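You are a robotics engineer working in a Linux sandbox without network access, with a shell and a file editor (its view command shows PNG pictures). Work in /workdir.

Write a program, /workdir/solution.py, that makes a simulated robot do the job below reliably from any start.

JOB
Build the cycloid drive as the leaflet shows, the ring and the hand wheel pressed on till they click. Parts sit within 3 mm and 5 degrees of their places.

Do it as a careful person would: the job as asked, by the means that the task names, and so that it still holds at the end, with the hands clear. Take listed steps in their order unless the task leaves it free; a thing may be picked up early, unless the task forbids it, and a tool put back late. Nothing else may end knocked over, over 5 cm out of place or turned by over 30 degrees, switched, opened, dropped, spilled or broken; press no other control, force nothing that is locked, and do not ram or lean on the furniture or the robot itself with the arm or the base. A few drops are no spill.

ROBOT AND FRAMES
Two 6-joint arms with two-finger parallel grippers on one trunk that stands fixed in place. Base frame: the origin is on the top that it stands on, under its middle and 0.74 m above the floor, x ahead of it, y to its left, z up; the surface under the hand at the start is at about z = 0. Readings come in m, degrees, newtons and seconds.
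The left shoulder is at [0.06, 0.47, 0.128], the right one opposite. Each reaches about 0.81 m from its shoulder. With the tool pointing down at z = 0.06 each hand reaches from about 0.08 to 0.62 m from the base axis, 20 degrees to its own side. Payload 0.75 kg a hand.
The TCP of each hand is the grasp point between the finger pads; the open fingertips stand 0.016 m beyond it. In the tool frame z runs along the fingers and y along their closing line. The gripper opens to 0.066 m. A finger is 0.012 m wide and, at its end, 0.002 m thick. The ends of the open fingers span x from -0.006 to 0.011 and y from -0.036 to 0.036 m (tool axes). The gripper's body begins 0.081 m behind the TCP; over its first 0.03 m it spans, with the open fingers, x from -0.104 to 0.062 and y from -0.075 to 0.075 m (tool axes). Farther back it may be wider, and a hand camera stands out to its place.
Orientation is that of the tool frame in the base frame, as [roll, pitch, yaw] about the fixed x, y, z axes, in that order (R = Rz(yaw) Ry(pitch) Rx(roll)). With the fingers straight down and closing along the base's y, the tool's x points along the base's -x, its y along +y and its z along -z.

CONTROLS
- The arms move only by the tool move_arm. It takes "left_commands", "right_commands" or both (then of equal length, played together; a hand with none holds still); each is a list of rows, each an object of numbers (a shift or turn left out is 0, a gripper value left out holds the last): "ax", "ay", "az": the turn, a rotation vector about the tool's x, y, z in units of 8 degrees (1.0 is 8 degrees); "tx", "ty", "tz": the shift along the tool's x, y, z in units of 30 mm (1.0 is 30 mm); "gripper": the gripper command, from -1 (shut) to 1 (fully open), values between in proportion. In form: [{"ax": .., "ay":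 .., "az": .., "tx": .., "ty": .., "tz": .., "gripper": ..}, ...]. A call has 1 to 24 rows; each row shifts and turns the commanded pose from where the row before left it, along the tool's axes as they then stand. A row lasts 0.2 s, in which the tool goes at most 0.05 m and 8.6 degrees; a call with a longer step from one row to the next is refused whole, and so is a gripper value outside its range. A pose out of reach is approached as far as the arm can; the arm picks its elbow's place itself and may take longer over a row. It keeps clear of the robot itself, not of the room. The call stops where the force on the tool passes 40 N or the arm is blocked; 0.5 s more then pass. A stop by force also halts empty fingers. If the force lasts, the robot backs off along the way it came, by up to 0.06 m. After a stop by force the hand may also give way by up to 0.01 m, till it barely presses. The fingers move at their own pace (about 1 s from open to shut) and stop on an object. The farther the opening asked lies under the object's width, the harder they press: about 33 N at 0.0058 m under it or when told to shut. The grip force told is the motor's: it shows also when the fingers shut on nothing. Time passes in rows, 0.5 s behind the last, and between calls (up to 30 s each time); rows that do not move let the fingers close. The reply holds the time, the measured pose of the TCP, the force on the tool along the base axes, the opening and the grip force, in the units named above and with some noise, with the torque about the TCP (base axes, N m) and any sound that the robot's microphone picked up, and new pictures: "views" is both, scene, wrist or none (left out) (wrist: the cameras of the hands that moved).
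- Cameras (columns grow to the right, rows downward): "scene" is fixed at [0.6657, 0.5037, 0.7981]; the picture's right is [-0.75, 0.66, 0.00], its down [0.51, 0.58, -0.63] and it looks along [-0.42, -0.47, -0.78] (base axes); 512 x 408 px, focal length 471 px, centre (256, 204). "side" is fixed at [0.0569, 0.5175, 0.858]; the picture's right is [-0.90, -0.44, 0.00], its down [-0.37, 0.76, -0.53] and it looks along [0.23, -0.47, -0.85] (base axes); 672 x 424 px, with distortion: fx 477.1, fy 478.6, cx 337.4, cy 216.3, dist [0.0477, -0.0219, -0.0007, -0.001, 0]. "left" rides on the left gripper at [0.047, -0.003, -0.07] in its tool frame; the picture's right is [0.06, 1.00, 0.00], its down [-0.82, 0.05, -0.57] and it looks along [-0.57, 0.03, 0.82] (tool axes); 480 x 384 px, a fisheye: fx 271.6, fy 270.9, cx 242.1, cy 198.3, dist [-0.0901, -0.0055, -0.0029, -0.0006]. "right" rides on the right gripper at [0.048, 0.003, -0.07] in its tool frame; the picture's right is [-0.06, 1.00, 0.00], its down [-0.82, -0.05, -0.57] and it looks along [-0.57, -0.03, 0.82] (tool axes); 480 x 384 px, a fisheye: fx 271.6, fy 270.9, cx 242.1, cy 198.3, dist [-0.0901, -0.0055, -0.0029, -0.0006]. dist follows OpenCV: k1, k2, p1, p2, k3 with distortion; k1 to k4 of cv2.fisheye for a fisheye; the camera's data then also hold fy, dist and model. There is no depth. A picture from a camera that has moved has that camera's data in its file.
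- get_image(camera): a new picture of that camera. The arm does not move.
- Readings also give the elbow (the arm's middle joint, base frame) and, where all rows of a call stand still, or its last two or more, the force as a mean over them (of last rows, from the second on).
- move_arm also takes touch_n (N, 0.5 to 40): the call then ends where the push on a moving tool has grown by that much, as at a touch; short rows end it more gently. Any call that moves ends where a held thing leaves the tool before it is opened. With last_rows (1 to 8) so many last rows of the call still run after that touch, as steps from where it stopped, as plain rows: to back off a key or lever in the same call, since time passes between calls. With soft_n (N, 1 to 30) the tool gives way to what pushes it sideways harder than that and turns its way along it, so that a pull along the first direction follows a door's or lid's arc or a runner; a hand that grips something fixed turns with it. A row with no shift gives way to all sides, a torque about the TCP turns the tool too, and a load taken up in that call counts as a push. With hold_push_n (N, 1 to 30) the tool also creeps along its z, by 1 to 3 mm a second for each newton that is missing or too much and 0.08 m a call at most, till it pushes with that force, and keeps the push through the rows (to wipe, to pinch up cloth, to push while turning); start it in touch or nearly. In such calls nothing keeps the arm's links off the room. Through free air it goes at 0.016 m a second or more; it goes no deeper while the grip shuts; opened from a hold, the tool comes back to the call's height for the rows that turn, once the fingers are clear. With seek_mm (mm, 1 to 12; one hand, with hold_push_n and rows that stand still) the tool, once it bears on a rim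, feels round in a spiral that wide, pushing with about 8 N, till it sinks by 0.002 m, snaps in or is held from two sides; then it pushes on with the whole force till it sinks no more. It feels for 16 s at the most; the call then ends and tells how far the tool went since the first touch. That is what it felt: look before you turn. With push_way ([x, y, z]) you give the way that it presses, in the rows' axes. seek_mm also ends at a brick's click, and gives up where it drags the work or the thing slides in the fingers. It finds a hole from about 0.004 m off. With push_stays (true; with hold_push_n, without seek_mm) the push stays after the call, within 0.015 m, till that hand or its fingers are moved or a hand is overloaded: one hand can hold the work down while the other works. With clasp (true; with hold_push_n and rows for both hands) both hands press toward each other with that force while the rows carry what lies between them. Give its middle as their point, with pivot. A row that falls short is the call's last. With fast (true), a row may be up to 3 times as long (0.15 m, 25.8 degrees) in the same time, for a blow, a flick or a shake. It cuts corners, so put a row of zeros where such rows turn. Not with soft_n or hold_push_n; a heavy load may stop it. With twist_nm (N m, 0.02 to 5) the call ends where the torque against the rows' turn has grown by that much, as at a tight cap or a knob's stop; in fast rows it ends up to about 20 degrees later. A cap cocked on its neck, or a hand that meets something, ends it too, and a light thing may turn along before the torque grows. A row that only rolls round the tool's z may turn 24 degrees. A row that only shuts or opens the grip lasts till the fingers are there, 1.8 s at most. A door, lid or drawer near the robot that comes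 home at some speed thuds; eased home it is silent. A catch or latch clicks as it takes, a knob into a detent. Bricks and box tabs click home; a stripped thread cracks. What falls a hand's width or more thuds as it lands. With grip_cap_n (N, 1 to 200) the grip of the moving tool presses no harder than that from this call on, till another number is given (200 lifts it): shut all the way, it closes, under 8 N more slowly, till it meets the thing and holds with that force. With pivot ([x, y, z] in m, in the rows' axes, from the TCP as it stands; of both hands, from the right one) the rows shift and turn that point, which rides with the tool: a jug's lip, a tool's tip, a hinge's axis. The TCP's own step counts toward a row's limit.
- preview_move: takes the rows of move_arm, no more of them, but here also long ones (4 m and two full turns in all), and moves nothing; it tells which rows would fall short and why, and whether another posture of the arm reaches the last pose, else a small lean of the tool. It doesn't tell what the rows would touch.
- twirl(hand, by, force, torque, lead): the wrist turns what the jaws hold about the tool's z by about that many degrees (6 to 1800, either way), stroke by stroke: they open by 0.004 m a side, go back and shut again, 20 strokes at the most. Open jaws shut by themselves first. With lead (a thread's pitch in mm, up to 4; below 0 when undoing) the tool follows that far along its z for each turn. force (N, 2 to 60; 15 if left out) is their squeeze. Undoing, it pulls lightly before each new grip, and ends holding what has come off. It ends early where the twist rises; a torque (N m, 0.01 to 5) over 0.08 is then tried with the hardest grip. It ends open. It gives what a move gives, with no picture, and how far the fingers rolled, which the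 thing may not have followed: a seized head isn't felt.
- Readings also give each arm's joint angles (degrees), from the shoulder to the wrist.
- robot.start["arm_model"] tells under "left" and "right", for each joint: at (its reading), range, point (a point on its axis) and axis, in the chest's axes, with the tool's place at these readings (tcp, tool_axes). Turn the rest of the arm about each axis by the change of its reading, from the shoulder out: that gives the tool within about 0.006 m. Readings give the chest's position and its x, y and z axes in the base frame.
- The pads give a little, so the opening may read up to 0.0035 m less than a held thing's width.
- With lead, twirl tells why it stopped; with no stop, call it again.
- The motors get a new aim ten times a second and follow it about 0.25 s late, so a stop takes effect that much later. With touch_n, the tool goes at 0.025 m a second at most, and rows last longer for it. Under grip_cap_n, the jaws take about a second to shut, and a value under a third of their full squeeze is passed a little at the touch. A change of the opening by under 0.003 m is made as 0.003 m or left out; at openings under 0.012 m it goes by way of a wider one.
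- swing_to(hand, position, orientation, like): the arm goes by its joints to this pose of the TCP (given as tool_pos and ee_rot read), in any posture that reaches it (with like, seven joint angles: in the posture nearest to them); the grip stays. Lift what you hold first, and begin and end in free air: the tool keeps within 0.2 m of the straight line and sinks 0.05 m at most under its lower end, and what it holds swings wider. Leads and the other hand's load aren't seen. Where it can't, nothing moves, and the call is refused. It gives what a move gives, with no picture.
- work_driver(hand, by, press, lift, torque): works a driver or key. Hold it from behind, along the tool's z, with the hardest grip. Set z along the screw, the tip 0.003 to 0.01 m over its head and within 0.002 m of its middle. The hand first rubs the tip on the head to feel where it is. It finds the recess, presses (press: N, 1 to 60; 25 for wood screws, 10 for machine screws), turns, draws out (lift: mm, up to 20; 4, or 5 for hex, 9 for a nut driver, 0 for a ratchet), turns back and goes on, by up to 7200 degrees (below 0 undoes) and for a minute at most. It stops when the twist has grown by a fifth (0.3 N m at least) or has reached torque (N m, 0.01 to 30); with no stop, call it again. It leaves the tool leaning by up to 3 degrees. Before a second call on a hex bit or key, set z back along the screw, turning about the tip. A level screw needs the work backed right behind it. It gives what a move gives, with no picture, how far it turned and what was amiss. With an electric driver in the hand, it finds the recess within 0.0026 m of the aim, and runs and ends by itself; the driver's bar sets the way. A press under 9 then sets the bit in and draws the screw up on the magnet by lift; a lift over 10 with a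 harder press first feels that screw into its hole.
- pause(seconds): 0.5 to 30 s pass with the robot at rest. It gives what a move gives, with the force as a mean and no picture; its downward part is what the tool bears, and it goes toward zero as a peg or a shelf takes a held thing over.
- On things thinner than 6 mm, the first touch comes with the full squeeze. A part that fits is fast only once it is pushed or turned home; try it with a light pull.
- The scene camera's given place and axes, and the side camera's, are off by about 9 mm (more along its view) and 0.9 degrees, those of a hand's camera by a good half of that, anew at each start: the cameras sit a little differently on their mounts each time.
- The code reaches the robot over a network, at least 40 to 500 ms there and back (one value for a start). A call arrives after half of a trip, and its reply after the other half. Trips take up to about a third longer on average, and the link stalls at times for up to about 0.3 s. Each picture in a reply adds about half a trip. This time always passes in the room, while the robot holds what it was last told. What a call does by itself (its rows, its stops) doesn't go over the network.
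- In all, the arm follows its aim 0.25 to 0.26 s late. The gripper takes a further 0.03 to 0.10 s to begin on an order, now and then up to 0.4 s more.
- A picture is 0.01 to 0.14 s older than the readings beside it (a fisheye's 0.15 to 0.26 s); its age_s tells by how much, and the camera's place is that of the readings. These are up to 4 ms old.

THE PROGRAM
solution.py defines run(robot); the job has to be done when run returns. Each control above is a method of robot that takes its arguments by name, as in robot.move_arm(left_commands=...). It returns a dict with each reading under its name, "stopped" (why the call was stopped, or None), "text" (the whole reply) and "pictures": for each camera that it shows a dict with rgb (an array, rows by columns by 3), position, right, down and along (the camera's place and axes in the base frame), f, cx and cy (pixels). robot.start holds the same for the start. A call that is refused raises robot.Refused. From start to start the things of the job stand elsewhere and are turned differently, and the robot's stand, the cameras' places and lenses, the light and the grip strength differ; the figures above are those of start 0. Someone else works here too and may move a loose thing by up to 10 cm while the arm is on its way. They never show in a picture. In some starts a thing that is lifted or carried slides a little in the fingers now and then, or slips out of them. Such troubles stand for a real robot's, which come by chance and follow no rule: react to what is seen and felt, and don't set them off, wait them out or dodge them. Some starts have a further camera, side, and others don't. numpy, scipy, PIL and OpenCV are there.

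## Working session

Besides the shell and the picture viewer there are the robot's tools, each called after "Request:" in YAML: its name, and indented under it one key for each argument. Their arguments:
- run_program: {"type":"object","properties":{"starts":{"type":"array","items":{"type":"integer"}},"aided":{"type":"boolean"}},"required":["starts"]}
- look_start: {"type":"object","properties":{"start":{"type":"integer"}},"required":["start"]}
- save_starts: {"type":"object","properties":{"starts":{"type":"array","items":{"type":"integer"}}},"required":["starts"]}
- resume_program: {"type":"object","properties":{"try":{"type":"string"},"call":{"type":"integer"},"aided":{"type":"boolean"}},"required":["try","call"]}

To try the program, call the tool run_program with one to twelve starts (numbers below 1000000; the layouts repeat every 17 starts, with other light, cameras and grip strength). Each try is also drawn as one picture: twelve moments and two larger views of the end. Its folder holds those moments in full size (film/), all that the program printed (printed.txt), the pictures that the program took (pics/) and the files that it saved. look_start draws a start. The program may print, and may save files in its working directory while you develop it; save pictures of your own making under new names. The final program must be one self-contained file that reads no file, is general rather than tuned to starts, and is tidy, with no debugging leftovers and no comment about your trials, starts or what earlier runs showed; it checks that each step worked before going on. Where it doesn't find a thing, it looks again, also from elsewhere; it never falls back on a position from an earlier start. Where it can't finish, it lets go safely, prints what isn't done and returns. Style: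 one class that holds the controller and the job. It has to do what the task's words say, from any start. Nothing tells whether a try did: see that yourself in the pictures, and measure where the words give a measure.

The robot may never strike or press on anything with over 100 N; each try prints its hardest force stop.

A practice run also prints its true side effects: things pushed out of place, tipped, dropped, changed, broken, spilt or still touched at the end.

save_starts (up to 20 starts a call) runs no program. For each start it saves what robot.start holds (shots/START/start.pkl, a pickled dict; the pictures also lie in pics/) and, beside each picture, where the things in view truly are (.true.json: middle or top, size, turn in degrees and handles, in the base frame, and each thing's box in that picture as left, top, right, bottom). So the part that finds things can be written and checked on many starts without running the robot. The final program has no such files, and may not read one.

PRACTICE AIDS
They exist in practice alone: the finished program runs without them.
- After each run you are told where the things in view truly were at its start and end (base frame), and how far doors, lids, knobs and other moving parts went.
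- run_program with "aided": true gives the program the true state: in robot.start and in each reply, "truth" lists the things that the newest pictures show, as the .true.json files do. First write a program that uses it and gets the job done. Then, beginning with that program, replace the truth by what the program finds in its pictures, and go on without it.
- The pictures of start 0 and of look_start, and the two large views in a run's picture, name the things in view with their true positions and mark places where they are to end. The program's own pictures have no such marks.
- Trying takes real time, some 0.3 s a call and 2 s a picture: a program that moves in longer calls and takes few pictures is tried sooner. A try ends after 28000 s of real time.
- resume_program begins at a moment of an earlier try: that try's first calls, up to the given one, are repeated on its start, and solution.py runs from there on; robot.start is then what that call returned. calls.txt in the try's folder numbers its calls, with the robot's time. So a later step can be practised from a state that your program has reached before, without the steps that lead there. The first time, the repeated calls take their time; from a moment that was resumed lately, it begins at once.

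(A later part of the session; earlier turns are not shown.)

```bash
cd /workdir/dev; cat p3_class.py
```

```text
class Trouble(Exception):
    """A step did not work out; the text says how."""


class CycloidBuilder:
    """The controller of both arms and the job."""

    def __init__(self, robot):
        self.robot = robot
        self.arms = []
        for i, hand in enumerate(HANDS):
            start = read_pose(robot.start, hand)
            self.arms.append(Record(
                name=hand, terms=slice(i * ARM_TERMS, (i + 1) * ARM_TERMS), command=start, held=None, parked=False,
                mount=inv(start) @ view_of(robot.start['pictures'][hand]).T, calibrated=False, anchored=False,
                lead=np.zeros((6, 2)), lead_doubt=np.array([np.diag([b / 4, b / 4]) ** 2 for b in DEAD_BAND])))
        self.heard = ''
        self.note(robot.start)
        # The unknowns of the calibration: both arms' terms, then x, y and yaw of each mark.
        self.first_guess = np.zeros(2 * ARM_TERMS)
        self.first_doubt = np.tile(ARM_DOUBT, 2)
        self.terms = self.first_guess.copy()
        self.doubt = np.diag(self.first_doubt ** 2)
        self.sightings = []
        self.leaflet = None
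        self.base = None
        self.loose = []         # parts on the table
        self.rests = []         # the stands from which parts were taken
        self.built = []         # parts on the base, with their poses in its frame

    # ------------------------------------------------------------ calibration

    def tool(self, arm, q=None):
        """The true pose of the tool at these joint readings."""
        q = arm.q if q is None else q
        return chain(arm.name, q + misreading(arm.name, q) @ self.terms[arm.terms][:12])[0]

    def mount(self, arm):
        return arm.mount @ twist(self.terms[arm.terms][12:])

    def aim(self, arm, T):
        """The joint readings at which the tool truly has this pose."""
        q = joints_for(arm.name, T)
        return q - misreading(arm.name, q - self.terms[arm.terms][:6]) @ self.terms[arm.terms][:12]

    def new_mark(self, T, height, level_doubt, yaw_doubt):
        """Adds a thing that stands still near T to the unknowns."""
        mark = Record(terms=slice(len(self.terms), len(self.terms) + 3), height=height)
        place, doubt = [T[0, 3], T[1, 3], yaw_of(T)], np.array([level_doubt, level_doubt, yaw_doubt])
        self.terms, self.first_guess = np.r_[self.terms, place], np.r_[self.first_guess, place]
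        self.first_doubt = np.r_[self.first_doubt, doubt]
        self.doubt = np.pad(self.doubt, (0, 3))
        self.doubt[mark.terms, mark.terms] = np.diag(doubt ** 2)
        return mark

    def expect(self, arm, q, mark):
        """Pose of a mark (None: the tool) in the camera's frame, and how it depends on the unknowns."""
        errors = misreading(arm.name, q)
        q = q + errors @ self.terms[arm.terms][:12]
        tool = chain(arm.name, q)[0]
        camera = tool @ self.mount(arm)
        T = tool if mark is None else flat(*self.terms[mark.terms], mark.height)
        J = np.zeros((6, len(self.terms)))
        own, axes = J[:, arm.terms], camera[:3, :3]
        own[:3, 12:15], own[3:, 15:] = -axes, -axes
        own[:3, 15:] = -np.cross(axes.T, T[:3, 3] - camera[:3, 3]).T
        if mark is not None:
            own[:, :12] = -joint_effects(arm.name, q, T[:3, 3]) @ errors
            J[[0, 1, 5], mark.terms] = np.eye(3)
        return inv(camera) @ T, np.kron(np.eye(2), T[:3, :3].T) @ J

    def learn(self, view, mark, fit, rounds=1, unturned=False):
        """Adds a fit to the sightings; if unturned, without what it says about the thing's yaw."""
        doubt = spread(0.1, 0.1, 0.08, 0.08) if mark is None else UNMODELLED + unturned * spread(0.5, 2, 1, 1000)
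        self.sightings.append((view.arm, view.q, mark, sighting(fit, doubt)))
        if unturned:
            self.sightings[-1][3].T = fit.T @ flat(yaw=self.terms[mark.terms][2] - yaw_of(view.T @ fit.T))
            self.sightings[-1][3].rest *= 0
        self.solve(rounds)
        self.place_view(view)

    def solve(self, rounds):
        """Solves for all unknowns from all sightings, giving little weight to those that disagree."""
        for _ in range(rounds):
            rows, misses = [], []
            for arm, q, mark, seen in self.sightings:
                T, J = self.expect(arm, q, mark)
                miss = seen.root @ untwist(inv(seen.T) @ T) + seen.rest
                weight = 1 / np.sqrt(1 + miss @ miss / 20) if seen.settled else 1
                rows.append(weight * seen.root @ J)
                misses.append(weight * miss)
                seen.settled = True
            J, stiffness = np.vstack(rows), 1 / self.first_doubt ** 2
            self.doubt = np.linalg.inv(J.T @ J + np.diag(stiffness))
            self.terms -= self.doubt @ (J.T @ np.concatenate(misses) + stiffness * (self.terms - self.first_guess))

    def place_view(self, view):
        view.mount = self.mount(view.arm)
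        view.T = self.tool(view.arm, view.q) @ view.mount
        return view

    def calibrate_mount(self, arm):
        """Finds where the camera sits on the hand from the outline of the open fingers."""
        view = self.look(arm)
        edges, guess = finger_edges(view.gap), inv(view.mount)
        shifts = lattice(*[np.arange(-13.5, 14, 1.5) * MM] * 3)
        guess = guess @ pose(shifts[edge_scores(view, edges, guess, shifts, 2.5).argmax()])
        fit = fit_pose(view, lambda T: edges, guess, spread(5, 5, 0.6, 0.6), (10, 6, 4, 3, 2, 2))
        if fit.share > 0.6:
            self.learn(view, None, fit, rounds=3)
        return fit.share > 0.6

    def calibrate(self, arm):
        """Looks at the base from many sides, which shows how the arm's joints are misread."""
        tours = zip(np.linspace(-150, 150, 9), (0, 18, -18) * 3, (0.19, 0.16, 0.22) * 3)
        good = 0
        for roll, side, distance in sorted(tours, key=lambda tour: tour[0] * -np.sign(arm.q[5] + 1e-9)):
            T = self.viewpoint(arm, self.base.T[:3, 3], distance, roll * DEG, side * DEG)
            if T is not None:
                self.travel(arm, T, FULL_GAP)
                good += self.see_base(self.look(arm))
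        if good < 4:
            raise Trouble(f'the {arm.name} camera hardly sees the base')
        arm.calibrated = True

    # ------------------------------------------------------------ moving

    def note(self, reply):
        for arm in self.arms:
            arm.q = joints_for(arm.name, read_pose(reply, arm.name))
            arm.gap, arm.joints = reply[arm.name + '_finger_gap'], reply[arm.name + '_joint angles']
        self.heard += ''.join(line for line in reply.get('text', '').split('\n') if line.startswith('heard'))

    def send(self, arm, rows, **options):
        reply = self.robot.move_arm(**{arm.name + '_commands': rows}, **options)
        self.note(reply)
        if reply['stopped']:
            self.lose_track(arm)
        return reply

    def lose_track(self, arm):
        """After the robot has moved its own aim, counts it from where the arm stands."""
        arm.command, arm.anchored = chain(arm.name, arm.q)[0], False

    def anchor(self, arm):
        """Gives the robot its aim outright, in free air; rows only shift it."""
        T = chain(arm.name, arm.q + friction(arm.name, arm.q)[:, 0])[0]
        turn = Rotation.from_matrix(T[:3, :3]).as_euler('xyz', degrees=True)
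        try:
            reply = self.robot.swing_to(hand=arm.name, position=T[:3, 3].tolist(), orientation=turn.tolist(),
                                        like=list(arm.joints))
        except self.robot.Refused:
            return
        self.note(reply)
        arm.command, arm.anchored = T, not reply['stopped']

    def drive(self, arm, goals, speed=0.04, gap=None, free=True):
        """Moves through joint goals. The command leads each joint by its friction, then eases off so
        that nothing creeps. What the joints miss in free air corrects the lead."""
        path, ways = [arm.q], []
        for goal in goals:
            poses = [chain(arm.name, q)[0] for q in np.linspace(path[-1], goal, 5)]
            steps = np.array([untwist(inv(A) @ B) for A, B in zip(poses, poses[1:])]).reshape(4, 2, 3)
            count = int((4 * np.linalg.norm(steps, axis=2) / [speed, 7.5 * DEG]).max()) + 1
            shares = np.arange(1, count + 1) / count
            shares = np.r_[shares[:-1], 1 - 0.3 / count, 1] if count > 2 else shares
            change = goal - path[-1]
            path += list(path[-1] + shares[:, None] * change)
            ways += [np.sign(change) * (abs(change) > 0.04 * DEG)] * len(shares)
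        bias, band = np.array([friction(arm.name, q) + arm.lead for q in path[1:]]).transpose(2, 0, 1)
        commands = path[1:] + bias + ways * band
        commands[:-1] += (np.diff(path, axis=0)[:-1] / 0.2 * LAG).clip(-DEG, DEG)
        commands = list(commands)
        commands += [commands[-1], commands[-1], path[-1] + bias[-1]]
        rows = []
        for q in commands:
            start, end = arm.command, chain(arm.name, q)[0]
            step = untwist(inv(start) @ end)
            count = int(max(np.linalg.norm(step[:3]) / 0.048, np.linalg.norm(step[3:]) / (8.4 * DEG))) + 1
            poses = [start @ twist(step * i / count) for i in range(count + 1)]
            rows += [row_between(A, B) for A, B in zip(poses, poses[1:])]
            arm.command = end
        if gap is not None:
            rows[0]['gripper'] = min(2 * gap / FULL_GAP - 1, 1.)
        for i in range(0, len(rows), 24):
            reply = self.send(arm, rows[i:i + 24])
            if reply['stopped']:
                raise Trouble(f'the {arm.name} arm was stopped: {reply["stopped"]}')
        if free and arm.anchored:
            self.adapt_lead(arm, ways[-1], path[-1] - arm.q, np.linalg.norm(path[-1] - path[0]))

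    def adapt_lead(self, arm, ways, misses, travelled):
        for lead, doubt, way, miss, usual in zip(arm.lead, arm.lead_doubt, ways, misses, DEAD_BAND):
            doubt += np.eye(2) * (usual * (0.02 + 0.15 * min(travelled, 1))) ** 2
            if way:
                gain = doubt @ [1, way] / ([1, way] @ doubt @ [1, way] + (DEG * (0.14 + min(travelled, 0.3))) ** 2)
                lead[:] = (lead + gain * miss).clip(-0.6 * usual, 0.6 * usual)
                doubt -= np.outer(gain, [1, way] @ doubt)

    def nearest(self, arm, T, point, height=0.):
        """Joints that bring a point of the tool to its place at pose T, and what it misses now. The heavy
        joints can't make small steps well: where it will do they stay, and the wrist makes up for them."""
        goal = self.aim(arm, T)
        effects = joint_effects(arm.name, joints_for(arm.name, T), carry(T, point))
        miss = effects @ (goal - arm.q)
        for staying in ([0, 1, 2], [0, 2], [0]):
            change = np.zeros(6)
            change[staying] = (arm.q - goal)[staying]
            change[3:] = -np.linalg.solve(effects[[0, 1, 5], 3:], (effects @ change)[[0, 1, 5]])
            left = effects @ change
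            if abs(left[2]) < max(0.8 * height, 0.5 * MM) and np.linalg.norm(left[3:]) < 0.6 * DEG:
                return goal + change, miss
        return goal, miss

    def settle(self, arm, T, point=TIP, level=0.5 * MM, height=1.2 * MM, tries=5):
        """Brings a point of the tool to its place at pose T, as closely as asked."""
        for _ in range(tries):
            goal, miss = self.nearest(arm, T, point, height)
            if np.hypot(*miss[:2]) < level and abs(miss[2]) < height and np.linalg.norm(miss[3:]) < DEG:
                return True
            self.drive(arm, [goal], speed=0.015)
        return False

    def grip(self, arm, gap, force=200):
        self.send(arm, [{'gripper': min(2 * gap / FULL_GAP - 1, 1.)}], grip_cap_n=force)

    def clearance(self, arm, T, gap, spared=()):
        """The least room round the hand and its load at this pose, less a margin for the bulky part."""
        fine = finger_points(gap)
        if arm.held:
            rim = np.c_[round_of(10, arm.held.kind.radius * MM), np.zeros(10)]
            fine = np.vstack([fine, carry(arm.held.in_hand, rim)])
        points = carry(T, np.vstack([HAND_BULK, fine]))
        margin = np.r_[np.full(len(HAND_BULK), 0.012), np.zeros(len(fine))]
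        room = np.where(margin > 0, points[:, 2], 1.)
        room = np.minimum(room, (np.linalg.norm(points[:, None] - POST[:, :3], axis=2) - POST[:, 3]).min(1))
        if self.leaflet is not None:
            room = np.minimum(room, behind_leaflet(carry(inv(self.leaflet), points)).max(1) - 0.004)
        posts = [(*SHOULDER[hand][:2], 0.105, 0.06) for hand in HANDS]
        posts += [(*thing.T[:2, 3], thing.kind.radius * MM, thing.T[2, 3] + thing.kind.height * MM)
                  for thing in self.loose if not any(thing is other for other in spared)]
        if self.base is not None:
            outside = (abs(carry(inv(self.base.T), points)[:, :2]) - 0.062).max(1)
            tops = [PIN_TOP * MM] + [part.seat[2, 3] + part.kind.height * MM for part in self.built]
            off_base = np.minimum(np.maximum(outside, points[:, 2] - PLATE * MM), np.maximum(
                np.linalg.norm(points[:, :2] - self.base.T[:2, 3], axis=1) - 0.055, points[:, 2] - max(tops)))
            working = any(self.base is other for other in spared)
            room = np.minimum(room, np.where(working & (margin == 0), 1., off_base))
        posts = np.array(posts)
        beside = np.linalg.norm(points[:, None, :2] - posts[:, :2], axis=2) - posts[:, 2]
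        return (np.minimum(room, np.maximum(beside, points[:, 2:] - posts[:, 3]).min(1)) - margin).min()

    def strain(self, arm, T, gap, spared=(), least=0.001):
        """What a pose costs: infinite if it is out of reach or hits something, else the less the roomier."""
        stretch = np.linalg.norm(wrist_of(arm.name, T))
        if stretch > REACH:
            return np.inf
        q = self.aim(arm, T)
        slack = np.minimum(q - JOINT_LOW, JOINT_HIGH - q).min()
        room = self.clearance(arm, T, gap, spared) - least if slack > 0 else 0
        if room <= 0:
            return np.inf
        return (3 * ramp(stretch, REACH - 0.035, REACH) ** 2 + 2 * ramp(-slack, -12 * DEG, 0)
                + 6 * ramp(-room, -0.015, 0) ** 2 + ramp(-room, -0.04, 0))

    def aloft(self, arm, q, height, radius):
        """The joints with the tool at least that high and drawn in to that distance from the shoulder."""
        T = self.tool(arm, q)
        T[2, 3] = max(T[2, 3], height)
        wrist = wrist_of(arm.name, T)
        radius = min(radius, np.sqrt(max((REACH - 0.005) ** 2 - wrist[2] ** 2, 0.04)))
        T[:2, 3] -= wrist[:2] * max(0, 1 - radius / np.hypot(*wrist[:2]))
        return self.aim(arm, T)

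    def travel(self, arm, T, gap=None):
        """Takes the hand through free air to a pose, with the other arm out of the way."""
        for other in self.arms:
            if other is not arm:
                self.park(other)
        arm.parked = False
        self.fly(arm, self.aim(arm, T), gap)

    def fly(self, arm, goal, gap=None):
        def room(q):
            return self.clearance(arm, self.tool(arm, q), max(arm.gap, gap or 0))

        enough = min(room(arm.q), room(goal), 0.02 if arm.calibrated else 0.04) - 0.003
        routes = [[goal]] + [[self.aloft(arm, q, height, radius) for q in (arm.q, goal)] + [goal]
                             for radius, height in product((1, 0.4, 0.3), (0.12, 0.2, 0.3))]
        rooms = []
        for route in routes:
            rooms.append(min(room(q) for a, b in zip([arm.q] + route, route) for q in np.linspace(a, b, 14)))
            if rooms[-1] >= enough:
                break
        self.drive(arm, routes[int(np.argmax(rooms))], gap=gap)
        if not arm.anchored:
            self.anchor(arm)

    def station(self, arm, bearing, radius, height=0.25, lean=10 * DEG, roll=0.):
        """A pose high over the table, at a bearing from straight ahead toward the other arm."""
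        yaw = bearing * (1 if arm.name == 'right' else -1)
        return flat(*SHOULDER[arm.name][:2], yaw) @ pose((radius, 0, height), (0, -lean, 0)) @ DOWN @ flat(yaw=roll)

    def park(self, arm):
        if not arm.parked:
            self.fly(arm, self.aim(arm, self.station(arm, 0, 0.24, 0.22, 0)))
            arm.parked = True

    def viewpoint(self, arm, target, distance, roll, side=0.):
        """A safe pose with about this roll of the hand, from which the camera has the target in plain sight."""
        to_target = target - SHOULDER[arm.name]
        sight = self.mount(arm)[:3, 3] + distance * np.array([-0.26, 0, 0.966])
        best, least = None, np.inf
        for lean, turn in product(np.arange(-10, 41, 10) * DEG, (0, -20 * DEG, 20 * DEG)):
            T = (pose(target, (0, 0, np.arctan2(to_target[1], to_target[0]))) @ pose(turn=(side, -lean, 0))
                 @ DOWN @ flat(yaw=roll + turn) @ pose(-sight))
            cost = self.strain(arm, T, FULL_GAP, least=0.01 if arm.calibrated else 0.025) + 2 * abs(lean) + 2 * abs(turn)
            if cost < least:
                best, least = T, cost
        return best

    # ------------------------------------------------------------ seeing

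    def look(self, arm):
        reply = self.send(arm, [{'tx': 0.}], views='wrist')
        view = view_of(reply['pictures'][arm.name])
        view.hand, view.arm, view.q, view.gap = arm.name, arm, arm.q, arm.gap
        return self.place_view(view)

    def outline(self, view, thing):
        """The outline of a thing in a view, less what the parts on the base and in the hand hide."""
        others = []
        if thing is self.base:
            others = [(part.kind.shape, part.seat, True) for part in self.built]
        elif any(thing is part for part in self.built):
            base = inv(view.T) @ self.base.T
            others = [(part.kind.shape, base @ part.seat, False) for part in self.built if part is not thing]
            others.append((BASE.shape, base, False))
        if view.arm.held and view.arm.held is not thing:
            others.append((view.arm.held.kind.shape, inv(view.mount) @ view.arm.held.in_hand, False))
        return outline_in(view, thing.kind.shape, others)

    def measure(self, view, thing):
        """Refines the pose of a thing that stands where its mark has it. Tells whether it was there."""
        guess, J = self.expect(view.arm, view.q, thing.mark)
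        doubt = J @ self.doubt @ J.T + UNMODELLED
        unsure = np.sqrt(np.trace(doubt[:3, :3]) + doubt[5, 5] * (thing.kind.radius * MM) ** 2)
        span = np.clip(2 * unsure * view.f[0] / np.linalg.norm(guess[:3, 3]), 4, 16)
        fit = fit_pose(view, self.outline(view, thing), guess, doubt, np.geomspace(span, 2, 5))
        return self.accept(view, thing, fit, thing.mark)

    def accept(self, view, thing, fit, mark):
        if fit is None or fit.share < 0.6:
            return False
        self.learn(view, mark, fit, rounds=1 if view.arm.calibrated else 4)
        thing.mark, thing.T = mark, turned_like(view.T @ fit.T, thing.T, thing.kind.period)
        return True

    def recognise(self, view, thing, x, y):
        """The best fit of a thing near a place, however it is turned."""
        kind, outline = thing.kind, self.outline(view, thing)
        period = TURN / 4 if kind is BASE else kind.period
        count = int(period * kind.radius / 4.5) + 1
        guess = inv(view.T) @ flat(x, y, yaw_of(thing.T), thing.foot)
        found = search(view, outline, guess, 12 * MM, (np.arange(count) - count // 2) * period / count)
        found = found[:8 if kind.name == 'cam' else 1]
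        if kind is BASE:
            found = [T @ flat(yaw=i * period) for T in found for i in range(4)]
        doubt = spread(4, 1.5, 0.4, 20 if period else 0.1) if view.arm.calibrated else spread(8, 12, 4, 8)
        span = max(4, (3 if view.arm.calibrated else 7) * MM * view.f[0] / np.linalg.norm(guess[:3, 3]))
        fits = [fit_pose(view, outline, T, doubt, np.geomspace(span, 2, 6)) for T in found]
        return max(filter(None, fits), key=lambda fit: fit.share, default=None)

    def candidates(self, view, kind, area):
        """The loose parts of a kind that a view shows within an area."""
        found = []
        for score, x, y in spots(view, kind, area, self.leaflet)[:8]:
            if score < 0.5 or (abs(carry(inv(self.base.T), [x, y, 0])[:2]) < 0.062).all():
                continue
            things = [Record(kind=kind, T=flat(x, y), foot=foot * MM, mark=None) for foot in {kind.lies, 0}]
            fits = [(self.recognise(view, thing, x, y), thing) for thing in things]
            fit, thing = max(fits, key=lambda entry: entry[0].share if entry[0] else 0)
            if fit and fit.share > 0.55:
                thing.T = view.T @ fit.T
                found.append(Record(thing=thing, view=view, fit=fit, score=score * fit.share))
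        return found

    def restock(self, view, kind, near):
        """Updates the loose parts of a kind round a place from a view. Gives those that it shows."""
        shown = []
        for seen in self.candidates(view, kind, near[:2, 3] + [[-0.13], [0.13]]):
            known = [thing for thing in self.loose if thing.kind is kind and apart(thing.T, seen.thing.T) < 0.014]
            thing = known[0] if known else seen.thing
            thing.foot = seen.thing.foot
            if seen.fit.share > (0.6 if known else 0.7):
                self.accept(view, thing, seen.fit, self.new_mark(seen.thing.T, thing.foot, 0.05, 0.3))
                self.loose += [] if known else [thing]
                shown.append(thing)
        return shown

    def see_base(self, view, anew=False):
        """Updates the base's pose from a view. Anew: it may have shifted since it was last seen."""
        base = self.base
        if anew:
            base.mark = self.new_mark(base.T, 0., 3 * MM, 2 * DEG)
        if self.measure(view, base):
            return True
        for _, x, y in spots(view, BASE, base.T[:2, 3] + [[-0.13], [0.13]], self.leaflet)[:2]:
            fit = self.recognise(view, base, x, y)
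            if fit and fit.share > 0.65:
                return self.accept(view, base, fit, self.new_mark(view.T @ fit.T, 0., 0.05, 0.3))
        return False

    def survey(self, arm):
        """Pictures of the arm's half of the table from high up."""
        views = []
        for bearing, radius in ((55, 0.42), (80, 0.42), (110, 0.22), (75, 0.22), (40, 0.17), (20, 0.3)):
            self.travel(arm, self.station(arm, bearing * DEG, radius), FULL_GAP)
            views.append(self.look(arm))
        return views

    def find_base(self, views):
        base = Record(kind=BASE, T=flat(), foot=0., mark=None)
        found = [(*row, view) for view in views for row in spots(view, BASE, TABLE, self.leaflet)[:1]]
        self.base = base
        fits = [(self.recognise(view, base, x, y), view) for _, x, y, view in sorted(found, key=lambda row: -row[0])[:4]]
        fits = sorted((entry for entry in fits if entry[0]), key=lambda entry: -entry[0].good.sum() * entry[0].share)
        for fit, view in fits:
            if self.accept(view, base, fit, self.new_mark(view.T @ fit.T, 0., 0.1, 0.3)):
                return
        self.base = None
        raise Trouble('the base is not in sight')

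    def take_stock(self, views):
        """Lists the loose parts that the views show. Those seen by both arms tie the arms' frames together."""
        self.loose = []
        for kind in list(KINDS.values())[1:]:
            groups = []
            for seen in (seen for view in views for seen in self.candidates(self.place_view(view), kind, TABLE)):
                group = next((group for group in groups if apart(group[0].thing.T, seen.thing.T) < 0.02), None)
                groups.append([seen]) if group is None else group.append(seen)
            groups.sort(key=lambda group: -sum(seen.score ** 3 for seen in group))
            for group in groups[:len(self.seats(kind))]:
                group.sort(key=lambda seen: seen.score)
                thing = group[-1].thing
                mark = self.new_mark(thing.T, thing.foot, 0.05, 0.3)
                for seen in group:
                    if seen.score > 0.7:
                        self.learn(seen.view, mark, seen.fit, rounds=0, unturned=True)
                thing.mark = mark
                self.loose.append(thing)
        self.solve(2)
        for thing in self.loose + [self.base]:
            thing.T = flat(*self.terms[thing.mark.terms], thing.foot)

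    def get_ready(self):
        for arm in self.arms:
            self.anchor(arm)
            self.calibrate_mount(arm)
        views = [view for arm in self.arms for view in self.survey(arm)]
        self.leaflet = find_leaflet(views)
        self.find_base(views)
        for arm in self.arms[::-1]:
            self.calibrate(arm)
        self.leaflet = find_leaflet([self.place_view(view) for view in views])
        self.take_stock(views)
```

```bash
cd /workdir/dev; cat p4_job.py
```

```text
    # ------------------------------------------------------------ planning

    def seats(self, kind):
        """The free places for this kind of part, in the base's frame."""
        x, z = np.array(kind.seat) * MM
        places = [flat(px * MM, py * MM, 0, z) for px, py in PINS] if kind is ROLLER else [flat(x, 0, 0, z)]
        return [seat for seat in places
                if all(part.kind is not kind or apart(part.seat, seat) > 0.01 for part in self.built)]

    def effort(self, arm, kind, T, spared):
        """What it costs to take or leave a part with the tool at T, coming from above."""
        gap = (kind.width + kind.play) * MM
        cost = self.strain(arm, T, gap, spared)
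        return cost if cost == np.inf else cost + self.strain(arm, raised(T, 0.048), gap, spared)

    def transfer(self, things, targets, spared=()):
        """The cheapest way for one arm to take one of the things, all of a kind, to one of the poses."""
        kind, best = things[0].kind, Record(cost=np.inf)
        yaws = np.array(kind.holds)[:, 3]
        turns = yaws[:, None] - yaws
        misfit = np.where(abs(wrap(turns, kind.period)) < 1e-3, 0, np.inf) if kind.period else 0 * turns
        for lean, arm in product(LEANS, self.arms):
            extra = (lean / (10 * DEG)) ** 2 + 0.5 * arm.parked
            if extra >= best.cost:
                continue
            grasps = [grasp(hold, lean) for hold in kind.holds]
            takes = np.array([[self.effort(arm, kind, thing.T @ G, [thing]) for G in grasps] for thing in things])
            if takes.min() == np.inf:
                continue
            puts = np.array([[self.effort(arm, kind, T @ G, [*things, *spared]) for G in grasps] for T in targets])
            total = extra + takes.min(0)[:, None] + puts.min(0) + misfit
            take, put = np.unravel_index(total.argmin(), total.shape)
            if total[take, put] < best.cost:
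                best = Record(cost=total[take, put], arm=arm, thing=things[takes[:, take].argmin()], grasp=grasps[take],
                              target=targets[puts[:, put].argmin()])
        return best

    def free_spots(self, kind, spared=()):
        """Bare places on the table between the arms, the roomiest and best reached first."""
        xy = lattice(np.arange(0.1, 0.45, 0.02), np.arange(-0.24, 0.241, 0.02))
        points = np.c_[xy, np.zeros(len(xy))]
        rooms = [np.linalg.norm(xy - thing.T[:2, 3], axis=1) - thing.kind.radius * MM
                 for thing in self.loose + self.rests if not any(thing is other for other in spared)]
        rooms += [np.linalg.norm((abs(carry(inv(self.base.T), points)[:, :2]) - 0.062).clip(0), axis=1),
                  behind_leaflet(carry(inv(self.leaflet), points)).max(1) - 0.05, np.hypot(*xy.T) - 0.1]
        room = np.min(rooms, 0) - kind.radius * MM
        far = np.max([np.linalg.norm(xy - SHOULDER[hand][:2], axis=1) for hand in HANDS], 0)
        return [xy[i] for i in np.argsort(far.clip(0.53) - room.clip(0, 0.03)) if room[i] > 0.008]

    def ferry(self, things, targets):
        """A first leg to a place on the table from where the part can be taken on to one of the poses."""
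        kind, best = things[0].kind, Record(cost=np.inf)
        for count, spot in enumerate(self.free_spots(kind, things)[:30]):
            for yaw in np.arange(3) / 3 * kind.period if kind.period else [0]:
                stop = Record(kind=kind, T=flat(*spot, yaw))
                second = self.transfer([stop], targets, [self.base, *things])
                if second.cost < best.cost:
                    first = self.transfer(things, [stop.T])
                    first.cost += second.cost
                    best = min(best, first, key=lambda plan: plan.cost)
            if best.cost < 3 + count:
                break
        return best

    def best_target(self, arm, targets, spared=()):
        """Of the poses, and those that look the same, the one to which the held part is best brought."""
        kind = arm.held.kind
        turns = np.arange(0, TURN - 1e-6, kind.period or TURN / 36)
        options = [T @ flat(yaw=turn) for T in targets for turn in turns]
        tools = [T @ inv(arm.held.in_hand) for T in options]
        costs = [self.effort(arm, kind, T, spared) + 0.2 * abs(joints_for(arm.name, T)[5] - arm.q[5]) for T in tools]
        return options[np.argmin(costs)] if min(costs) < np.inf else None

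    # ------------------------------------------------------------ taking a part

    def pick(self, plan):
        """Takes a part as planned. Tells whether it did; if the part has moved, a new plan is needed."""
        arm, thing, kind = plan.arm, plan.thing, plan.thing.kind
        planned = thing.T
        above = kind.height * MM - carry(plan.grasp, TIP)[2]
        self.travel(arm, raised(planned @ plan.grasp, max(above + 0.03, 0.045)), FULL_GAP)
        if not any(thing is other for other in self.restock(self.look(arm), kind, planned)):
            self.loose = [other for other in self.loose if other is not thing]
            self.look_round(arm, kind, planned)
            return False
        if abs(wrap(yaw_of(thing.T) - yaw_of(planned))) > 12 * DEG:
            return False
        self.settle(arm, raised(thing.T @ plan.grasp, above + 0.007), level=2 * MM, height=3 * MM)
        if not self.measure(self.look(arm), thing):
            return False
        self.grip(arm, (kind.width + kind.play) * MM)
        self.settle(arm, raised(thing.T @ plan.grasp, above + 0.004), level=0.12 * kind.play * MM, height=2.5 * MM)
        self.settle(arm, thing.T @ plan.grasp, level=0.8 * MM, height=0.9 * MM, tries=4)
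        self.measure(self.look(arm), thing)
        self.grip(arm, 0)
        thing.in_hand = inv(self.tool(arm)) @ thing.T
        thing.in_hand[1, 3] -= carry(thing.in_hand @ plan.grasp, TIP)[1]
        arm.held = thing
        self.loose = [other for other in self.loose if other is not thing]
        if thing.foot:
            self.rests.append(Record(kind=kind, T=thing.T))
        self.check_grip(arm)
        self.check_hold(self.look(arm))
        self.rise(arm, 0.045)
        return True

    def look_round(self, arm, kind, place):
        """Looks from higher up for a part that is not where it was."""
        known = len(self.loose)
        for roll in (0, 90 * DEG, -90 * DEG):
            T = self.viewpoint(arm, place[:3, 3], 0.26, roll)
            if T is not None and len(self.loose) == known:
                self.travel(arm, T, FULL_GAP)
                self.restock(self.look(arm), kind, place)

    def rise(self, arm, height):
        T = self.tool(arm)
        self.drive(arm, [self.aim(arm, raised(T, share * height)) for share in (0.3, 1)], speed=0.012, free=False)

    def check_grip(self, arm):
        if abs(arm.gap - (arm.held.kind.width - 1) * MM) > 3.5 * MM:
            raise Trouble(f'the {arm.held.kind.name} is not held as it should be')

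    def check_hold(self, view):
        """Measures how the part sits between the fingers, where it may have slid. Tells whether it is seen."""
        thing, to_camera = view.arm.held, inv(view.mount)
        outline = outline_in(view, getattr(thing.kind, 'held', thing.kind.shape))
        doubt = spread(0.8, 0.8, 1.5, 2 if thing.kind.period else 0.1)
        fits = [fit_pose(view, outline, to_camera @ thing.in_hand, doubt, (7, 5, 3, 2, 2))]
        if not fits[0] or fits[0].share < 0.75:
            slid = []
            for swing in np.arange(-24, 25, 4) * DEG:
                T = to_camera @ pose(TIP, (0, swing, 0)) @ pose(-TIP) @ thing.in_hand
                shifts = lattice(np.arange(-6, 7) * MM, [0], np.arange(-4, 9) * MM) @ (view.mount @ T)[:3, :3]
                edges = outline(T)
                if len(edges) >= 14:
                    scores = edge_scores(view, edges, T, shifts, 1.5)
                    slid.append((scores.max(), T @ pose(shifts[scores.argmax()])))
            for _, T in sorted(slid, key=lambda entry: -entry[0])[:3]:
                fits.append(fit_pose(view, outline, T, doubt, (5, 3, 2, 2)))
        fit = max(filter(None, fits), key=lambda fit: fit.share + 0.12 * (fit is fits[0]), default=None)
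        return self.accept_hold(view, fit)

    def accept_hold(self, view, fit):
        if fit is None or fit.share < 0.55:
            return False
        view.arm.held.in_hand = view.mount @ fit.T
        return True

    # ------------------------------------------------------------ putting a part down

    def holding(self, arm, T):
        """The tool's pose that has the held part at T."""
        return T @ inv(arm.held.in_hand)

    def height_over(self, arm, T):
        return (inv(T) @ self.tool(arm) @ arm.held.in_hand)[2, 3]

    def lower(self, arm, T, push=0.004):
        """Lowers the held part in steps till it is at T or bears on something. Tells how high over T it stays."""
        aim = self.height_over(arm, T)
        while True:
            aim = max(aim - 0.009, -push)
            goal, _ = self.nearest(arm, self.holding(arm, raised(T, aim)), arm.held.in_hand[:3, 3])
            self.drive(arm, [goal], speed=0.005, free=False)
            height = self.height_over(arm, T)
            if aim == -push or height > aim + 0.009:
                return height

    def let_go(self, arm):
        thing = arm.held
        thing.T = self.tool(arm) @ thing.in_hand
        self.grip(arm, (thing.kind.width + 0.6 * thing.kind.play) * MM)
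        arm.held = None
        self.rise(arm, 0.05)
        self.grip(arm, FULL_GAP)
        return thing

    def set_down(self, arm, wish=None):
        """Stands the held part on a bare place of the table, if it can at the pose wished for."""
        kind = arm.held.kind
        yaw = yaw_of(self.tool(arm) @ arm.held.in_hand)
        places = ([] if wish is None else [wish]) + [flat(*spot, yaw) for spot in self.free_spots(kind)]
        T = next((T for T in (self.best_target(arm, [place]) for place in places) if T is not None), None)
        if T is None:
            raise Trouble(f'there is no place to put the {kind.name} down')
        self.travel(arm, self.holding(arm, raised(T, 0.04)))
        self.check_grip(arm)
        self.check_hold(self.look(arm))
        self.settle(arm, self.holding(arm, raised(T, 0.008)), level=2 * MM, height=2 * MM)
        self.lower(arm, T)
        thing = self.let_go(arm)
        thing.foot, thing.T = 0., flat(*thing.T[:2, 3], yaw_of(thing.T))
        self.loose.append(thing)

    # ------------------------------------------------------------ putting a part in

    def watch(self, arm, anew=False):
        """Measures the held part and the base in one picture."""
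        view = self.look(arm)
        self.check_grip(arm)
        seen = self.check_hold(view)
        if not self.see_base(view, anew):
            raise Trouble('the base is not where it was')
        return seen

    def thread(self, arm, seat, gate, shift, leeway):
        """Brings the held part's foot down past a height at which it has to fit onto something."""
        misses = [(0, 0)] * 3 + round_of(4, 0.7 * MM) + round_of(6, 1.4 * MM, 0.5)
        for x, y in misses:
            at = pose((x + shift * MM, y, gate * MM - seat[2, 3])) @ seat
            for level in (2.5 * leeway * MM, leeway * MM):
                self.settle(arm, self.holding(arm, self.base.T @ raised(at, 0.003)), arm.held.in_hand[:3, 3], level)
                if level > leeway * MM:
                    self.watch(arm)
            for depth in (0.005, 0.009):
                if self.lower(arm, self.base.T @ at, depth) < -0.002:
                    return
            self.rise(arm, 0.005)
        raise Trouble(f'the {arm.held.kind.name} does not go on')

    def insert(self, arm):
        """Takes the held part to a free seat and leaves it there."""
        kind = arm.held.kind
        top = max([PIN_TOP * MM] + [part.seat[2, 3] + part.kind.height * MM for part in self.built])
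        for _ in range(4):
            base = self.base.T
            target = self.best_target(arm, [base @ seat for seat in self.seats(kind)], [self.base])
            if target is None:
                raise Trouble(f'the {kind.name} can\'t reach its seat as it is held')
            seat, tool = inv(base) @ target, self.holding(arm, target)
            self.travel(arm, raised(tool, top + 0.012 - seat[2, 3]))
            self.watch(arm, anew=True)
            change = inv(tool) @ self.holding(arm, self.base.T @ seat)
            if np.linalg.norm(change[:3, 3]) < 0.008 and np.linalg.norm(untwist(change)[3:]) < 6 * DEG:
                break
        for gate in kind.gates:
            self.thread(arm, seat, *gate)
        if kind.name in ('ring', 'wheel'):
            self.press(arm, seat)
        else:
            self.lower(arm, self.base.T @ seat, 0.003)
        part = self.let_go(arm)
        part.seat = seat
        self.built.append(part)
        return part

    def inspect(self, view, part):
        """The pose in the base's frame of a part on it, or None if the view doesn't show it at its seat."""
        base = inv(view.T) @ self.base.T
        doubt = spread(0.8, 1, 0.7, 6 if part.kind.period else 0.1)
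        fit = fit_pose(view, self.outline(view, part), base @ part.seat, doubt, (6, 4, 3, 2, 2))
        return inv(base) @ fit.T if fit and fit.share > 0.55 else None

    def press(self, arm):
        """Pushes straight down, harder and harder, till something clicks. Tells whether it did."""
        self.heard = ''
        for force in (6, 11, 16, 21, 26, 31):
            levers = joint_effects(arm.name, arm.q, carry(chain(arm.name, arm.q)[0], TIP))[2]
            self.drive(arm, [arm.q - force * levers / STIFFNESS], speed=0.004, free=False)
            self.send(arm, [{'tx': 0.}])
            self.pressed(arm, force)
            clicked = 'snap' in self.heard or 'click' in self.heard
            if clicked:
                break
        self.drive(arm, [arm.q], free=False)
        return clicked

    # ------------------------------------------------------------ the job

    def add_part(self, kind):
        """Does the next thing that brings a part of this kind nearer to its seat."""
        things = [thing for thing in self.loose if thing.kind is kind]
        if not things:
            self.take_stock([view for arm in self.arms for view in self.survey(arm)])
            return
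        targets = [self.base.T @ seat for seat in self.seats(kind)]
        plan = direct = self.transfer(things, targets, [self.base])
        if direct.cost > 8:
            plan = min(direct, self.ferry(things, targets), key=lambda way: way.cost + 4 * (way is not direct))
        if plan.cost == np.inf:
            raise Trouble(f'the {kind.name} is out of reach')
        if not self.pick(plan):
            return
        if plan is not direct:
            self.set_down(plan.arm, plan.target)
            return
        part = self.insert(plan.arm)
        view = self.look(plan.arm)
        self.see_base(view, anew=True)
        self.inspect(view, part)
```

```bash
cd /workdir/dev; cat build.py hooks.py e2.py e5.py e6.py; cat lg.sh mv.py sf.py
```

```text
import sys,zlib,base64,glob
src=''.join(open(f).read() for f in sorted(glob.glob('/workdir/dev/p[0-9]_*.py')))
if len(sys.argv)>1:
    state=base64.b64encode(zlib.compress(open(sys.argv[2],'rb').read())).decode() if len(sys.argv)>2 else ''
    src+=open('/workdir/dev/hooks.py').read()+f'STATE={state!r}\n'+open(sys.argv[1]).read()
compile(src,'solution.py','exec'); open('/workdir/solution.py','w').write(src); print(len(src.split('\n')),'lines')


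# ================= dev only
import pickle, time, traceback, base64, zlib
np.set_printoptions(precision=2, suppress=True, linewidth=200)
NAMES={'drive base':'base','roller':'roller','eccentric cam':'cam','cam bearing':'bearing','lobed disc':'disc','output flange':'flange','pin ring':'ring','hand wheel':'wheel'}
LOG=open('log.txt','w'); VIEWS=[]; FITS=[]; MOVES=[]
def log(*a): print(*a,file=LOG,flush=True)
def show(T): return '%s yaw %.1f tilt %.1f'%((T[:3,3]*1e3).round(1),yaw_of(T)/DEG,tilt_of(T)/DEG)
_fit=fit_pose
def fit_pose(view,outline,guess,cov,spans):
    f=_fit(view,outline,guess,cov,spans)
    if f is not None: f.guess=guess; f.cov=cov
    return f
class Counting:
    def __init__(s,robot): s.robot=robot; s.start=robot.start; s.Refused=robot.Refused; s.n=0; s.truth={}; s.t=0
    def __getattr__(s,name):
        def call(**kw):
            s.n+=1; r=getattr(s.robot,name)(**kw); s.t=r.get('time_s',s.t); s.last=r
            if r.get('truth'): s.truth=r['truth']
            if r.get('stopped'): log('  STOPPED',s.n,r['stopped'])
            for l in r['text'].split('\n'):
                if l and not l.startswith(('time_s','left_','right_','chest ','truth')) and 'joints allow' not in l: log('  TEXT',s.n,l[:240])
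            return r
        return call
class Dev(CycloidBuilder):
    def __init__(s,robot):
        if STATE: s.robot=Counting(robot); s.heard=''; s.rests=[]
        else: super().__init__(Counting(robot))
        s.t0=time.time()
    def say(s,*a): log('[%d %.0fs]'%(s.robot.n,s.robot.t),*a)
    def true(s,name,T=None):
        c=[t for t in s.robot.truth if NAMES.get(t['name'])==name]
        if not c: return ''
        t=min(c,key=lambda t:0 if T is None else np.linalg.norm(np.array(t['centre'][:2])-T[:2,3]))
        return 'TRUE %s yaw %s tilt %s'%(np.array([*t['centre'][:2],t['foot_top_z'][0]])*1e3,t['yaw'],t['tilt'])
    def look(s,arm):
        v=super().look(arm); v.id=len(VIEWS)
        VIEWS.append(dict(rgb=cv2.imencode('.png',v.rgb.astype(np.uint8))[1],f=v.f,c=v.c,dist=v.dist,hand=v.hand,q=v.q,gap=v.gap,T=v.T,mount=v.mount,call=s.robot.n,truth=s.robot.truth))
        return v
    def record(s,view,thing,fit,tag):
        if fit is None: s.say('  fit',tag,thing.kind.name,'v%d'%view.id,None); return
        FITS.append(dict(view=view.id,name=thing.kind.name,tag=tag,T=fit.T,edges=fit.edges.astype(np.float32),good=fit.good,guess=fit.guess,cov=fit.cov))
        s.say('  fit#%d'%(len(FITS)-1),tag,thing.kind.name,'v%d'%view.id,'%.2f/%d'%(fit.share,len(fit.good)),'d',untwist(inv(fit.guess)@fit.T)/np.repeat([MM,DEG],3),show(view.T@fit.T),s.true(thing.kind.name,view.T@fit.T))
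    def accept(s,view,thing,fit,mark):
        s.record(view,thing,fit,'acc'); return super().accept(view,thing,fit,mark)
    def drive(s,arm,goals,*a,**k):
        q0=arm.q; lead=arm.lead.copy()
        try: return super().drive(arm,goals,*a,**k)
        finally: MOVES.append((s.robot.n,arm.name,q0,goals[-1],arm.q,lead+friction(arm.name,goals[-1]),k.get('free',True),s.robot.last[arm.name+'_force'],s.robot.last[arm.name+'_wrist_torque']))
    def settle(s,arm,T,point=TIP,*a,**k):
        n=s.robot.n; ok=super().settle(arm,T,point,*a,**k)
        s.say('  settle',ok,s.robot.n-n,(carry(s.tool(arm),point)-carry(T,point))*1e3,untwist(s.tool(arm)@inv(T))[3:]/DEG); return ok
    def accept_hold(s,view,fit):
        s.record(view,view.arm.held,fit,'held'); return super().accept_hold(view,fit)
    def inspect(s,view,part):
        global fit_pose
        old=fit_pose; got=[]
        def fit_pose(*a): got.append(old(*a)); return got[-1]
        try: T=super().inspect(view,part)
        finally: fit_pose=old
        s.record(view,part,got[-1],'insp'); s.say('INSPECT',part.kind.name,None if T is None else show(inv(part.seat)@T)); return T
    def pick(s,plan):
        s.say('PICK',plan.thing.kind.name,plan.arm.name,'cost %.1f'%plan.cost,show(plan.thing.T),'lean %.0f'%(180-tilt_of(plan.grasp)/DEG),'to',(plan.target[:3,3]*1e3).round())
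        ok=super().pick(plan); s.say('picked',ok,plan.arm.gap); return ok
    def lower(s,arm,T,push=0.004):
        h=super().lower(arm,T,push); s.say('  lower %s push %.0f:'%(arm.held.kind.name,push*1e3),show(inv(T)@s.tool(arm)@arm.held.in_hand),s.robot.last[arm.name+'_force']); return h
    def take_stock(s,views):
        super().take_stock(views); s.report()
    def report(s):
        for a in s.arms: s.say(a.name,'off',s.terms[a.terms][:6]/DEG,'sag',s.terms[a.terms][6:12]/DEG,'mount',s.terms[a.terms][12:]/np.repeat([MM,DEG],3),'lead',(a.lead/DEG).T.ravel())
        s.say('leaflet',show(s.leaflet),'base',show(s.base.T))
        s.say('loose',' '.join('%s(%.0f,%.0f,%.0f)'%(t.kind.name,*t.T[:3,3]*1e3) for t in s.loose))
    def checkpoint(s):
        things=[s.base]+s.loose+s.rests+s.built+[a.held for a in s.arms if a.held]
        for t in things: t.kind=t.kind.name
        pickle.dump({k:v for k,v in vars(s).items() if k not in('robot','heard','views','t0') and not callable(v)},open('state_%d.pkl'%s.robot.n,'wb'))
        for t in things: t.kind=KINDS[t.kind]
        s.say('CHECKPOINT')
    def restore(s,blob):
        vars(s).update(pickle.loads(zlib.decompress(base64.b64decode(blob))))
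        for t in [s.base]+s.loose+s.rests+s.built+[a.held for a in s.arms if a.held]: t.kind=KINDS[t.kind]
        s.note(s.robot.start)
def run(robot):
    d=Dev(robot)
    try:
        if STATE: d.restore(STATE)
        experiment(d)
    except Exception: log(traceback.format_exc()); print(traceback.format_exc()[-600:])
    finally:
        pickle.dump((VIEWS,FITS,MOVES),open('dev.pkl','wb')); print('calls',d.robot.n,'t',d.robot.t,'real',round(time.time()-d.t0),'cpu',round(time.process_time()))
def experiment(d):
    if not STATE: d.get_ready(); d.report(); d.checkpoint()
    for name in ['roller']*7+['cam','bearing','disc','flange']:
        kind=KINDS[name]
        if not d.seats(kind): continue
        for i in range(3):
            seats=d.seats(kind); things=[t for t in d.loose if t.kind is kind]
            plan=d.transfer(things,[d.base.T@s for s in seats],[d.base])
            if plan.cost==np.inf: d.say('NO PLAN',name); break
            d.say('PLAN',name,plan.arm.name,'%.1f'%plan.cost,show(plan.thing.T),'lean %.0f'%(180-tilt_of(plan.grasp)/DEG),'seat',plan.target)
            if d.pick(plan) or plan.arm.held: break
        if plan.cost==np.inf: continue
        arm=plan.arm; d.say('gap',arm.gap,arm.squeeze); seat=seats[plan.target]
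        ok=d.insert(arm,seat) or d.insert(arm,seat)
        if not ok: d.checkpoint(); return
        t=d.let_go(arm); t.seat=seat; d.built.append(t); d.grip(arm,FULL_GAP); d.sight(arm,d.base,True); d.say('DONE',name,d.true(name,d.base.T@seat)); d.checkpoint()
def experiment(d):
    arm=d.arms[0]; d.anchor(arm)
    def pressed(arm,f): d.say('press',f,d.robot.last[arm.name+'_force'],d.robot.last.get(arm.name+'_mean force'),arm.gap,d.robot.last[arm.name+'_finger_force'],(carry(inv(d.base.T)@d.tool(arm),TIP)*1e3).round(1))
    d.pressed=pressed
    opts=[d.base.T@grasp((0,0,29.5,y*DEG),0) for y in range(30,390,60)]
    T=min(opts,key=lambda T:d.effort(arm,RING,T,[d.base]))
    d.drive(arm,[d.aim(arm,raised(d.tool(arm),0.04))])
    d.travel(arm,raised(T,0.045),0.057); d.see_base(d.look(arm),True)
    d.settle(arm,raised(T,0.012),level=1*MM); d.settle(arm,T,level=0.8*MM,height=0.8*MM)
    d.grip(arm,FULL_GAP); pressed(arm,0); d.look(arm)
    d.say('clicked',d.press(arm)); d.look(arm); d.grip(arm,0.056); d.rise(arm,0.05); d.grip(arm,FULL_GAP)
    v=d.look(arm); d.see_base(v,True); d.inspect(v,d.built[-1])
    T=raised(T,0.06); d.travel(arm,T)
    for speed in (0.005,0.0007,0.005,0.0007):
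        E=[]
        for i in range(8):
            d.settle(arm,T,level=1*MM,tries=2); G=raised(T,-0.008); d.drive(arm,[d.nearest(arm,G,TIP)[0]],speed=speed,free=False)
            E.append((carry(d.tool(arm),TIP)-carry(G,TIP))*1e3)
        d.say('NOISE',speed,np.mean(E,0),np.std(E,0))
    for n,eps in ((1,1e-4),(22,1e-4),(1,1e-2),(22,1e-2),(22,0.)):
        E=[]
        for i in range(8):
            q=arm.q; d.send(arm,[{'tz':eps*(-1)**(k+i)} for k in range(n)]); E.append((arm.q-q)/DEG)
        d.say('NOISE tiny',n,eps,np.sqrt(np.mean(np.square(E),0)))
def experiment(d):
    arm=d.arms[1]; 
    for a in d.arms: d.anchor(a)
    T=flat(0.27,-0.01,0.5,0.13)@DOWN; d.travel(arm,T)
    def go(qs):
        rows=[]
        for q in qs: E=chain(arm.name,q)[0]; rows.append(row_between(arm.command,E)); arm.command=E
        d.send(arm,rows)
    for i in range(10): d.drive(arm,[d.aim(arm,raised(T,0.008*(-1)**i))],speed=0.004)
    out={}
    for rep in range(14):
      for v in ('now','noease','pre','pre1row','ramp'):
        d.drive(arm,[d.aim(arm,raised(T,0.006))],speed=0.01); d.drive(arm,[d.aim(arm,T)],speed=0.01)
        q0=arm.q; G=raised(chain(arm.name,q0)[0],-0.008); g=joints_for(arm.name,G); g[[0,3,5]]=q0[[0,3,5]]
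        b,w=(friction(arm.name,g)+arm.lead).T; way=np.sign(g-q0)*(abs(g-q0)>0.04*DEG)
        line=[q0+(g-q0)*s+b+way*w for s in np.linspace(0,1,7)[1:]]
        if v=='now': go(line+[line[-1]]*2+[g+b])
        if v=='noease': go(line+[line[-1]]*2)
        if v=='pre': go([q0+b+0.7*way*w]); go(line+[line[-1]]*2)
        if v=='pre1row': go([q0+b+0.7*way*w]); go([line[-1]]*3)
        if v=='ramp': go([q0+b+s*way*w for s in np.linspace(0,1,9)[1:]]+line+[line[-1]]*2)
        e=(chain(arm.name,arm.q)[0]-chain(arm.name,g)[0])[:3,3]*1e3; r=about_z(q0[0]).T@e
        out.setdefault(v,[]).append(np.r_[r,(arm.q-g)[[1,2,4]]/DEG])
    for v,E in out.items(): d.say('NOISE',v,np.mean(E,0),np.std(E,0))
#!/bin/bash
# lg.sh run from_call to_call [grep -v pattern]
awk -v a=$2 -v b=$3 '/^\[/{n=substr($1,2)+0} n>=a&&n<=b' /workdir/runs/$1*/log.txt | grep -vE "${4:-^$}" | sed -E 's/  +/ /g; s/\[ /[/g; s/ yaw / y/g; s/ tilt / t/g; s/ [0-9]+s\]/]/' | cut -c1-${5:-170}
import sys; sys.path.insert(0,'dev')
from lib import *
np.set_printoptions(precision=2,suppress=True,linewidth=200,formatter={'float':lambda x:'%5.2f'%x})
V,F,M=load(sys.argv[1])
for n,h,q0,g,q1,lead,free,f,t in M:
    if int(sys.argv[2])<=n<=int(sys.argv[3]):
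        way=np.sign(g-q0)*(abs(g-q0)>1e-5)
        print(n,h[0],'ask',np.clip((g-q0)/DEG,-9,9),'err',(q1-g)/DEG,'bias',lead[:5,0]/DEG,'band',lead[:5,1]/DEG)
# show fits: run, filter expression on (i,f), scale, size, cols [, raw]
import sys; sys.path.insert(0,'dev')
from lib import *
V,F,M=load(sys.argv[1]); sc=float(sys.argv[3]); size=int(sys.argv[4]); ims=[]
for i,f in enumerate(F):
    if eval(sys.argv[2],dict(i=i,**f)):
        v=mkview(V[f['view']]); im=paint(v,None if len(sys.argv)>6 else f['edges'].astype(float),f['T'],f['good'],sc)
        im=crop(im,v,f['T'],sc,size,KINDS[f['name']].height*MM/2) if size else im
        im=cv2.rotate(im,cv2.ROTATE_180); cv2.putText(im,f"{i} {f['tag']} {f['good'].mean():.2f}",(3,14),0,.45,(0,255,255),1); ims.append(im)
sheet(ims,int(sys.argv[5]))
```

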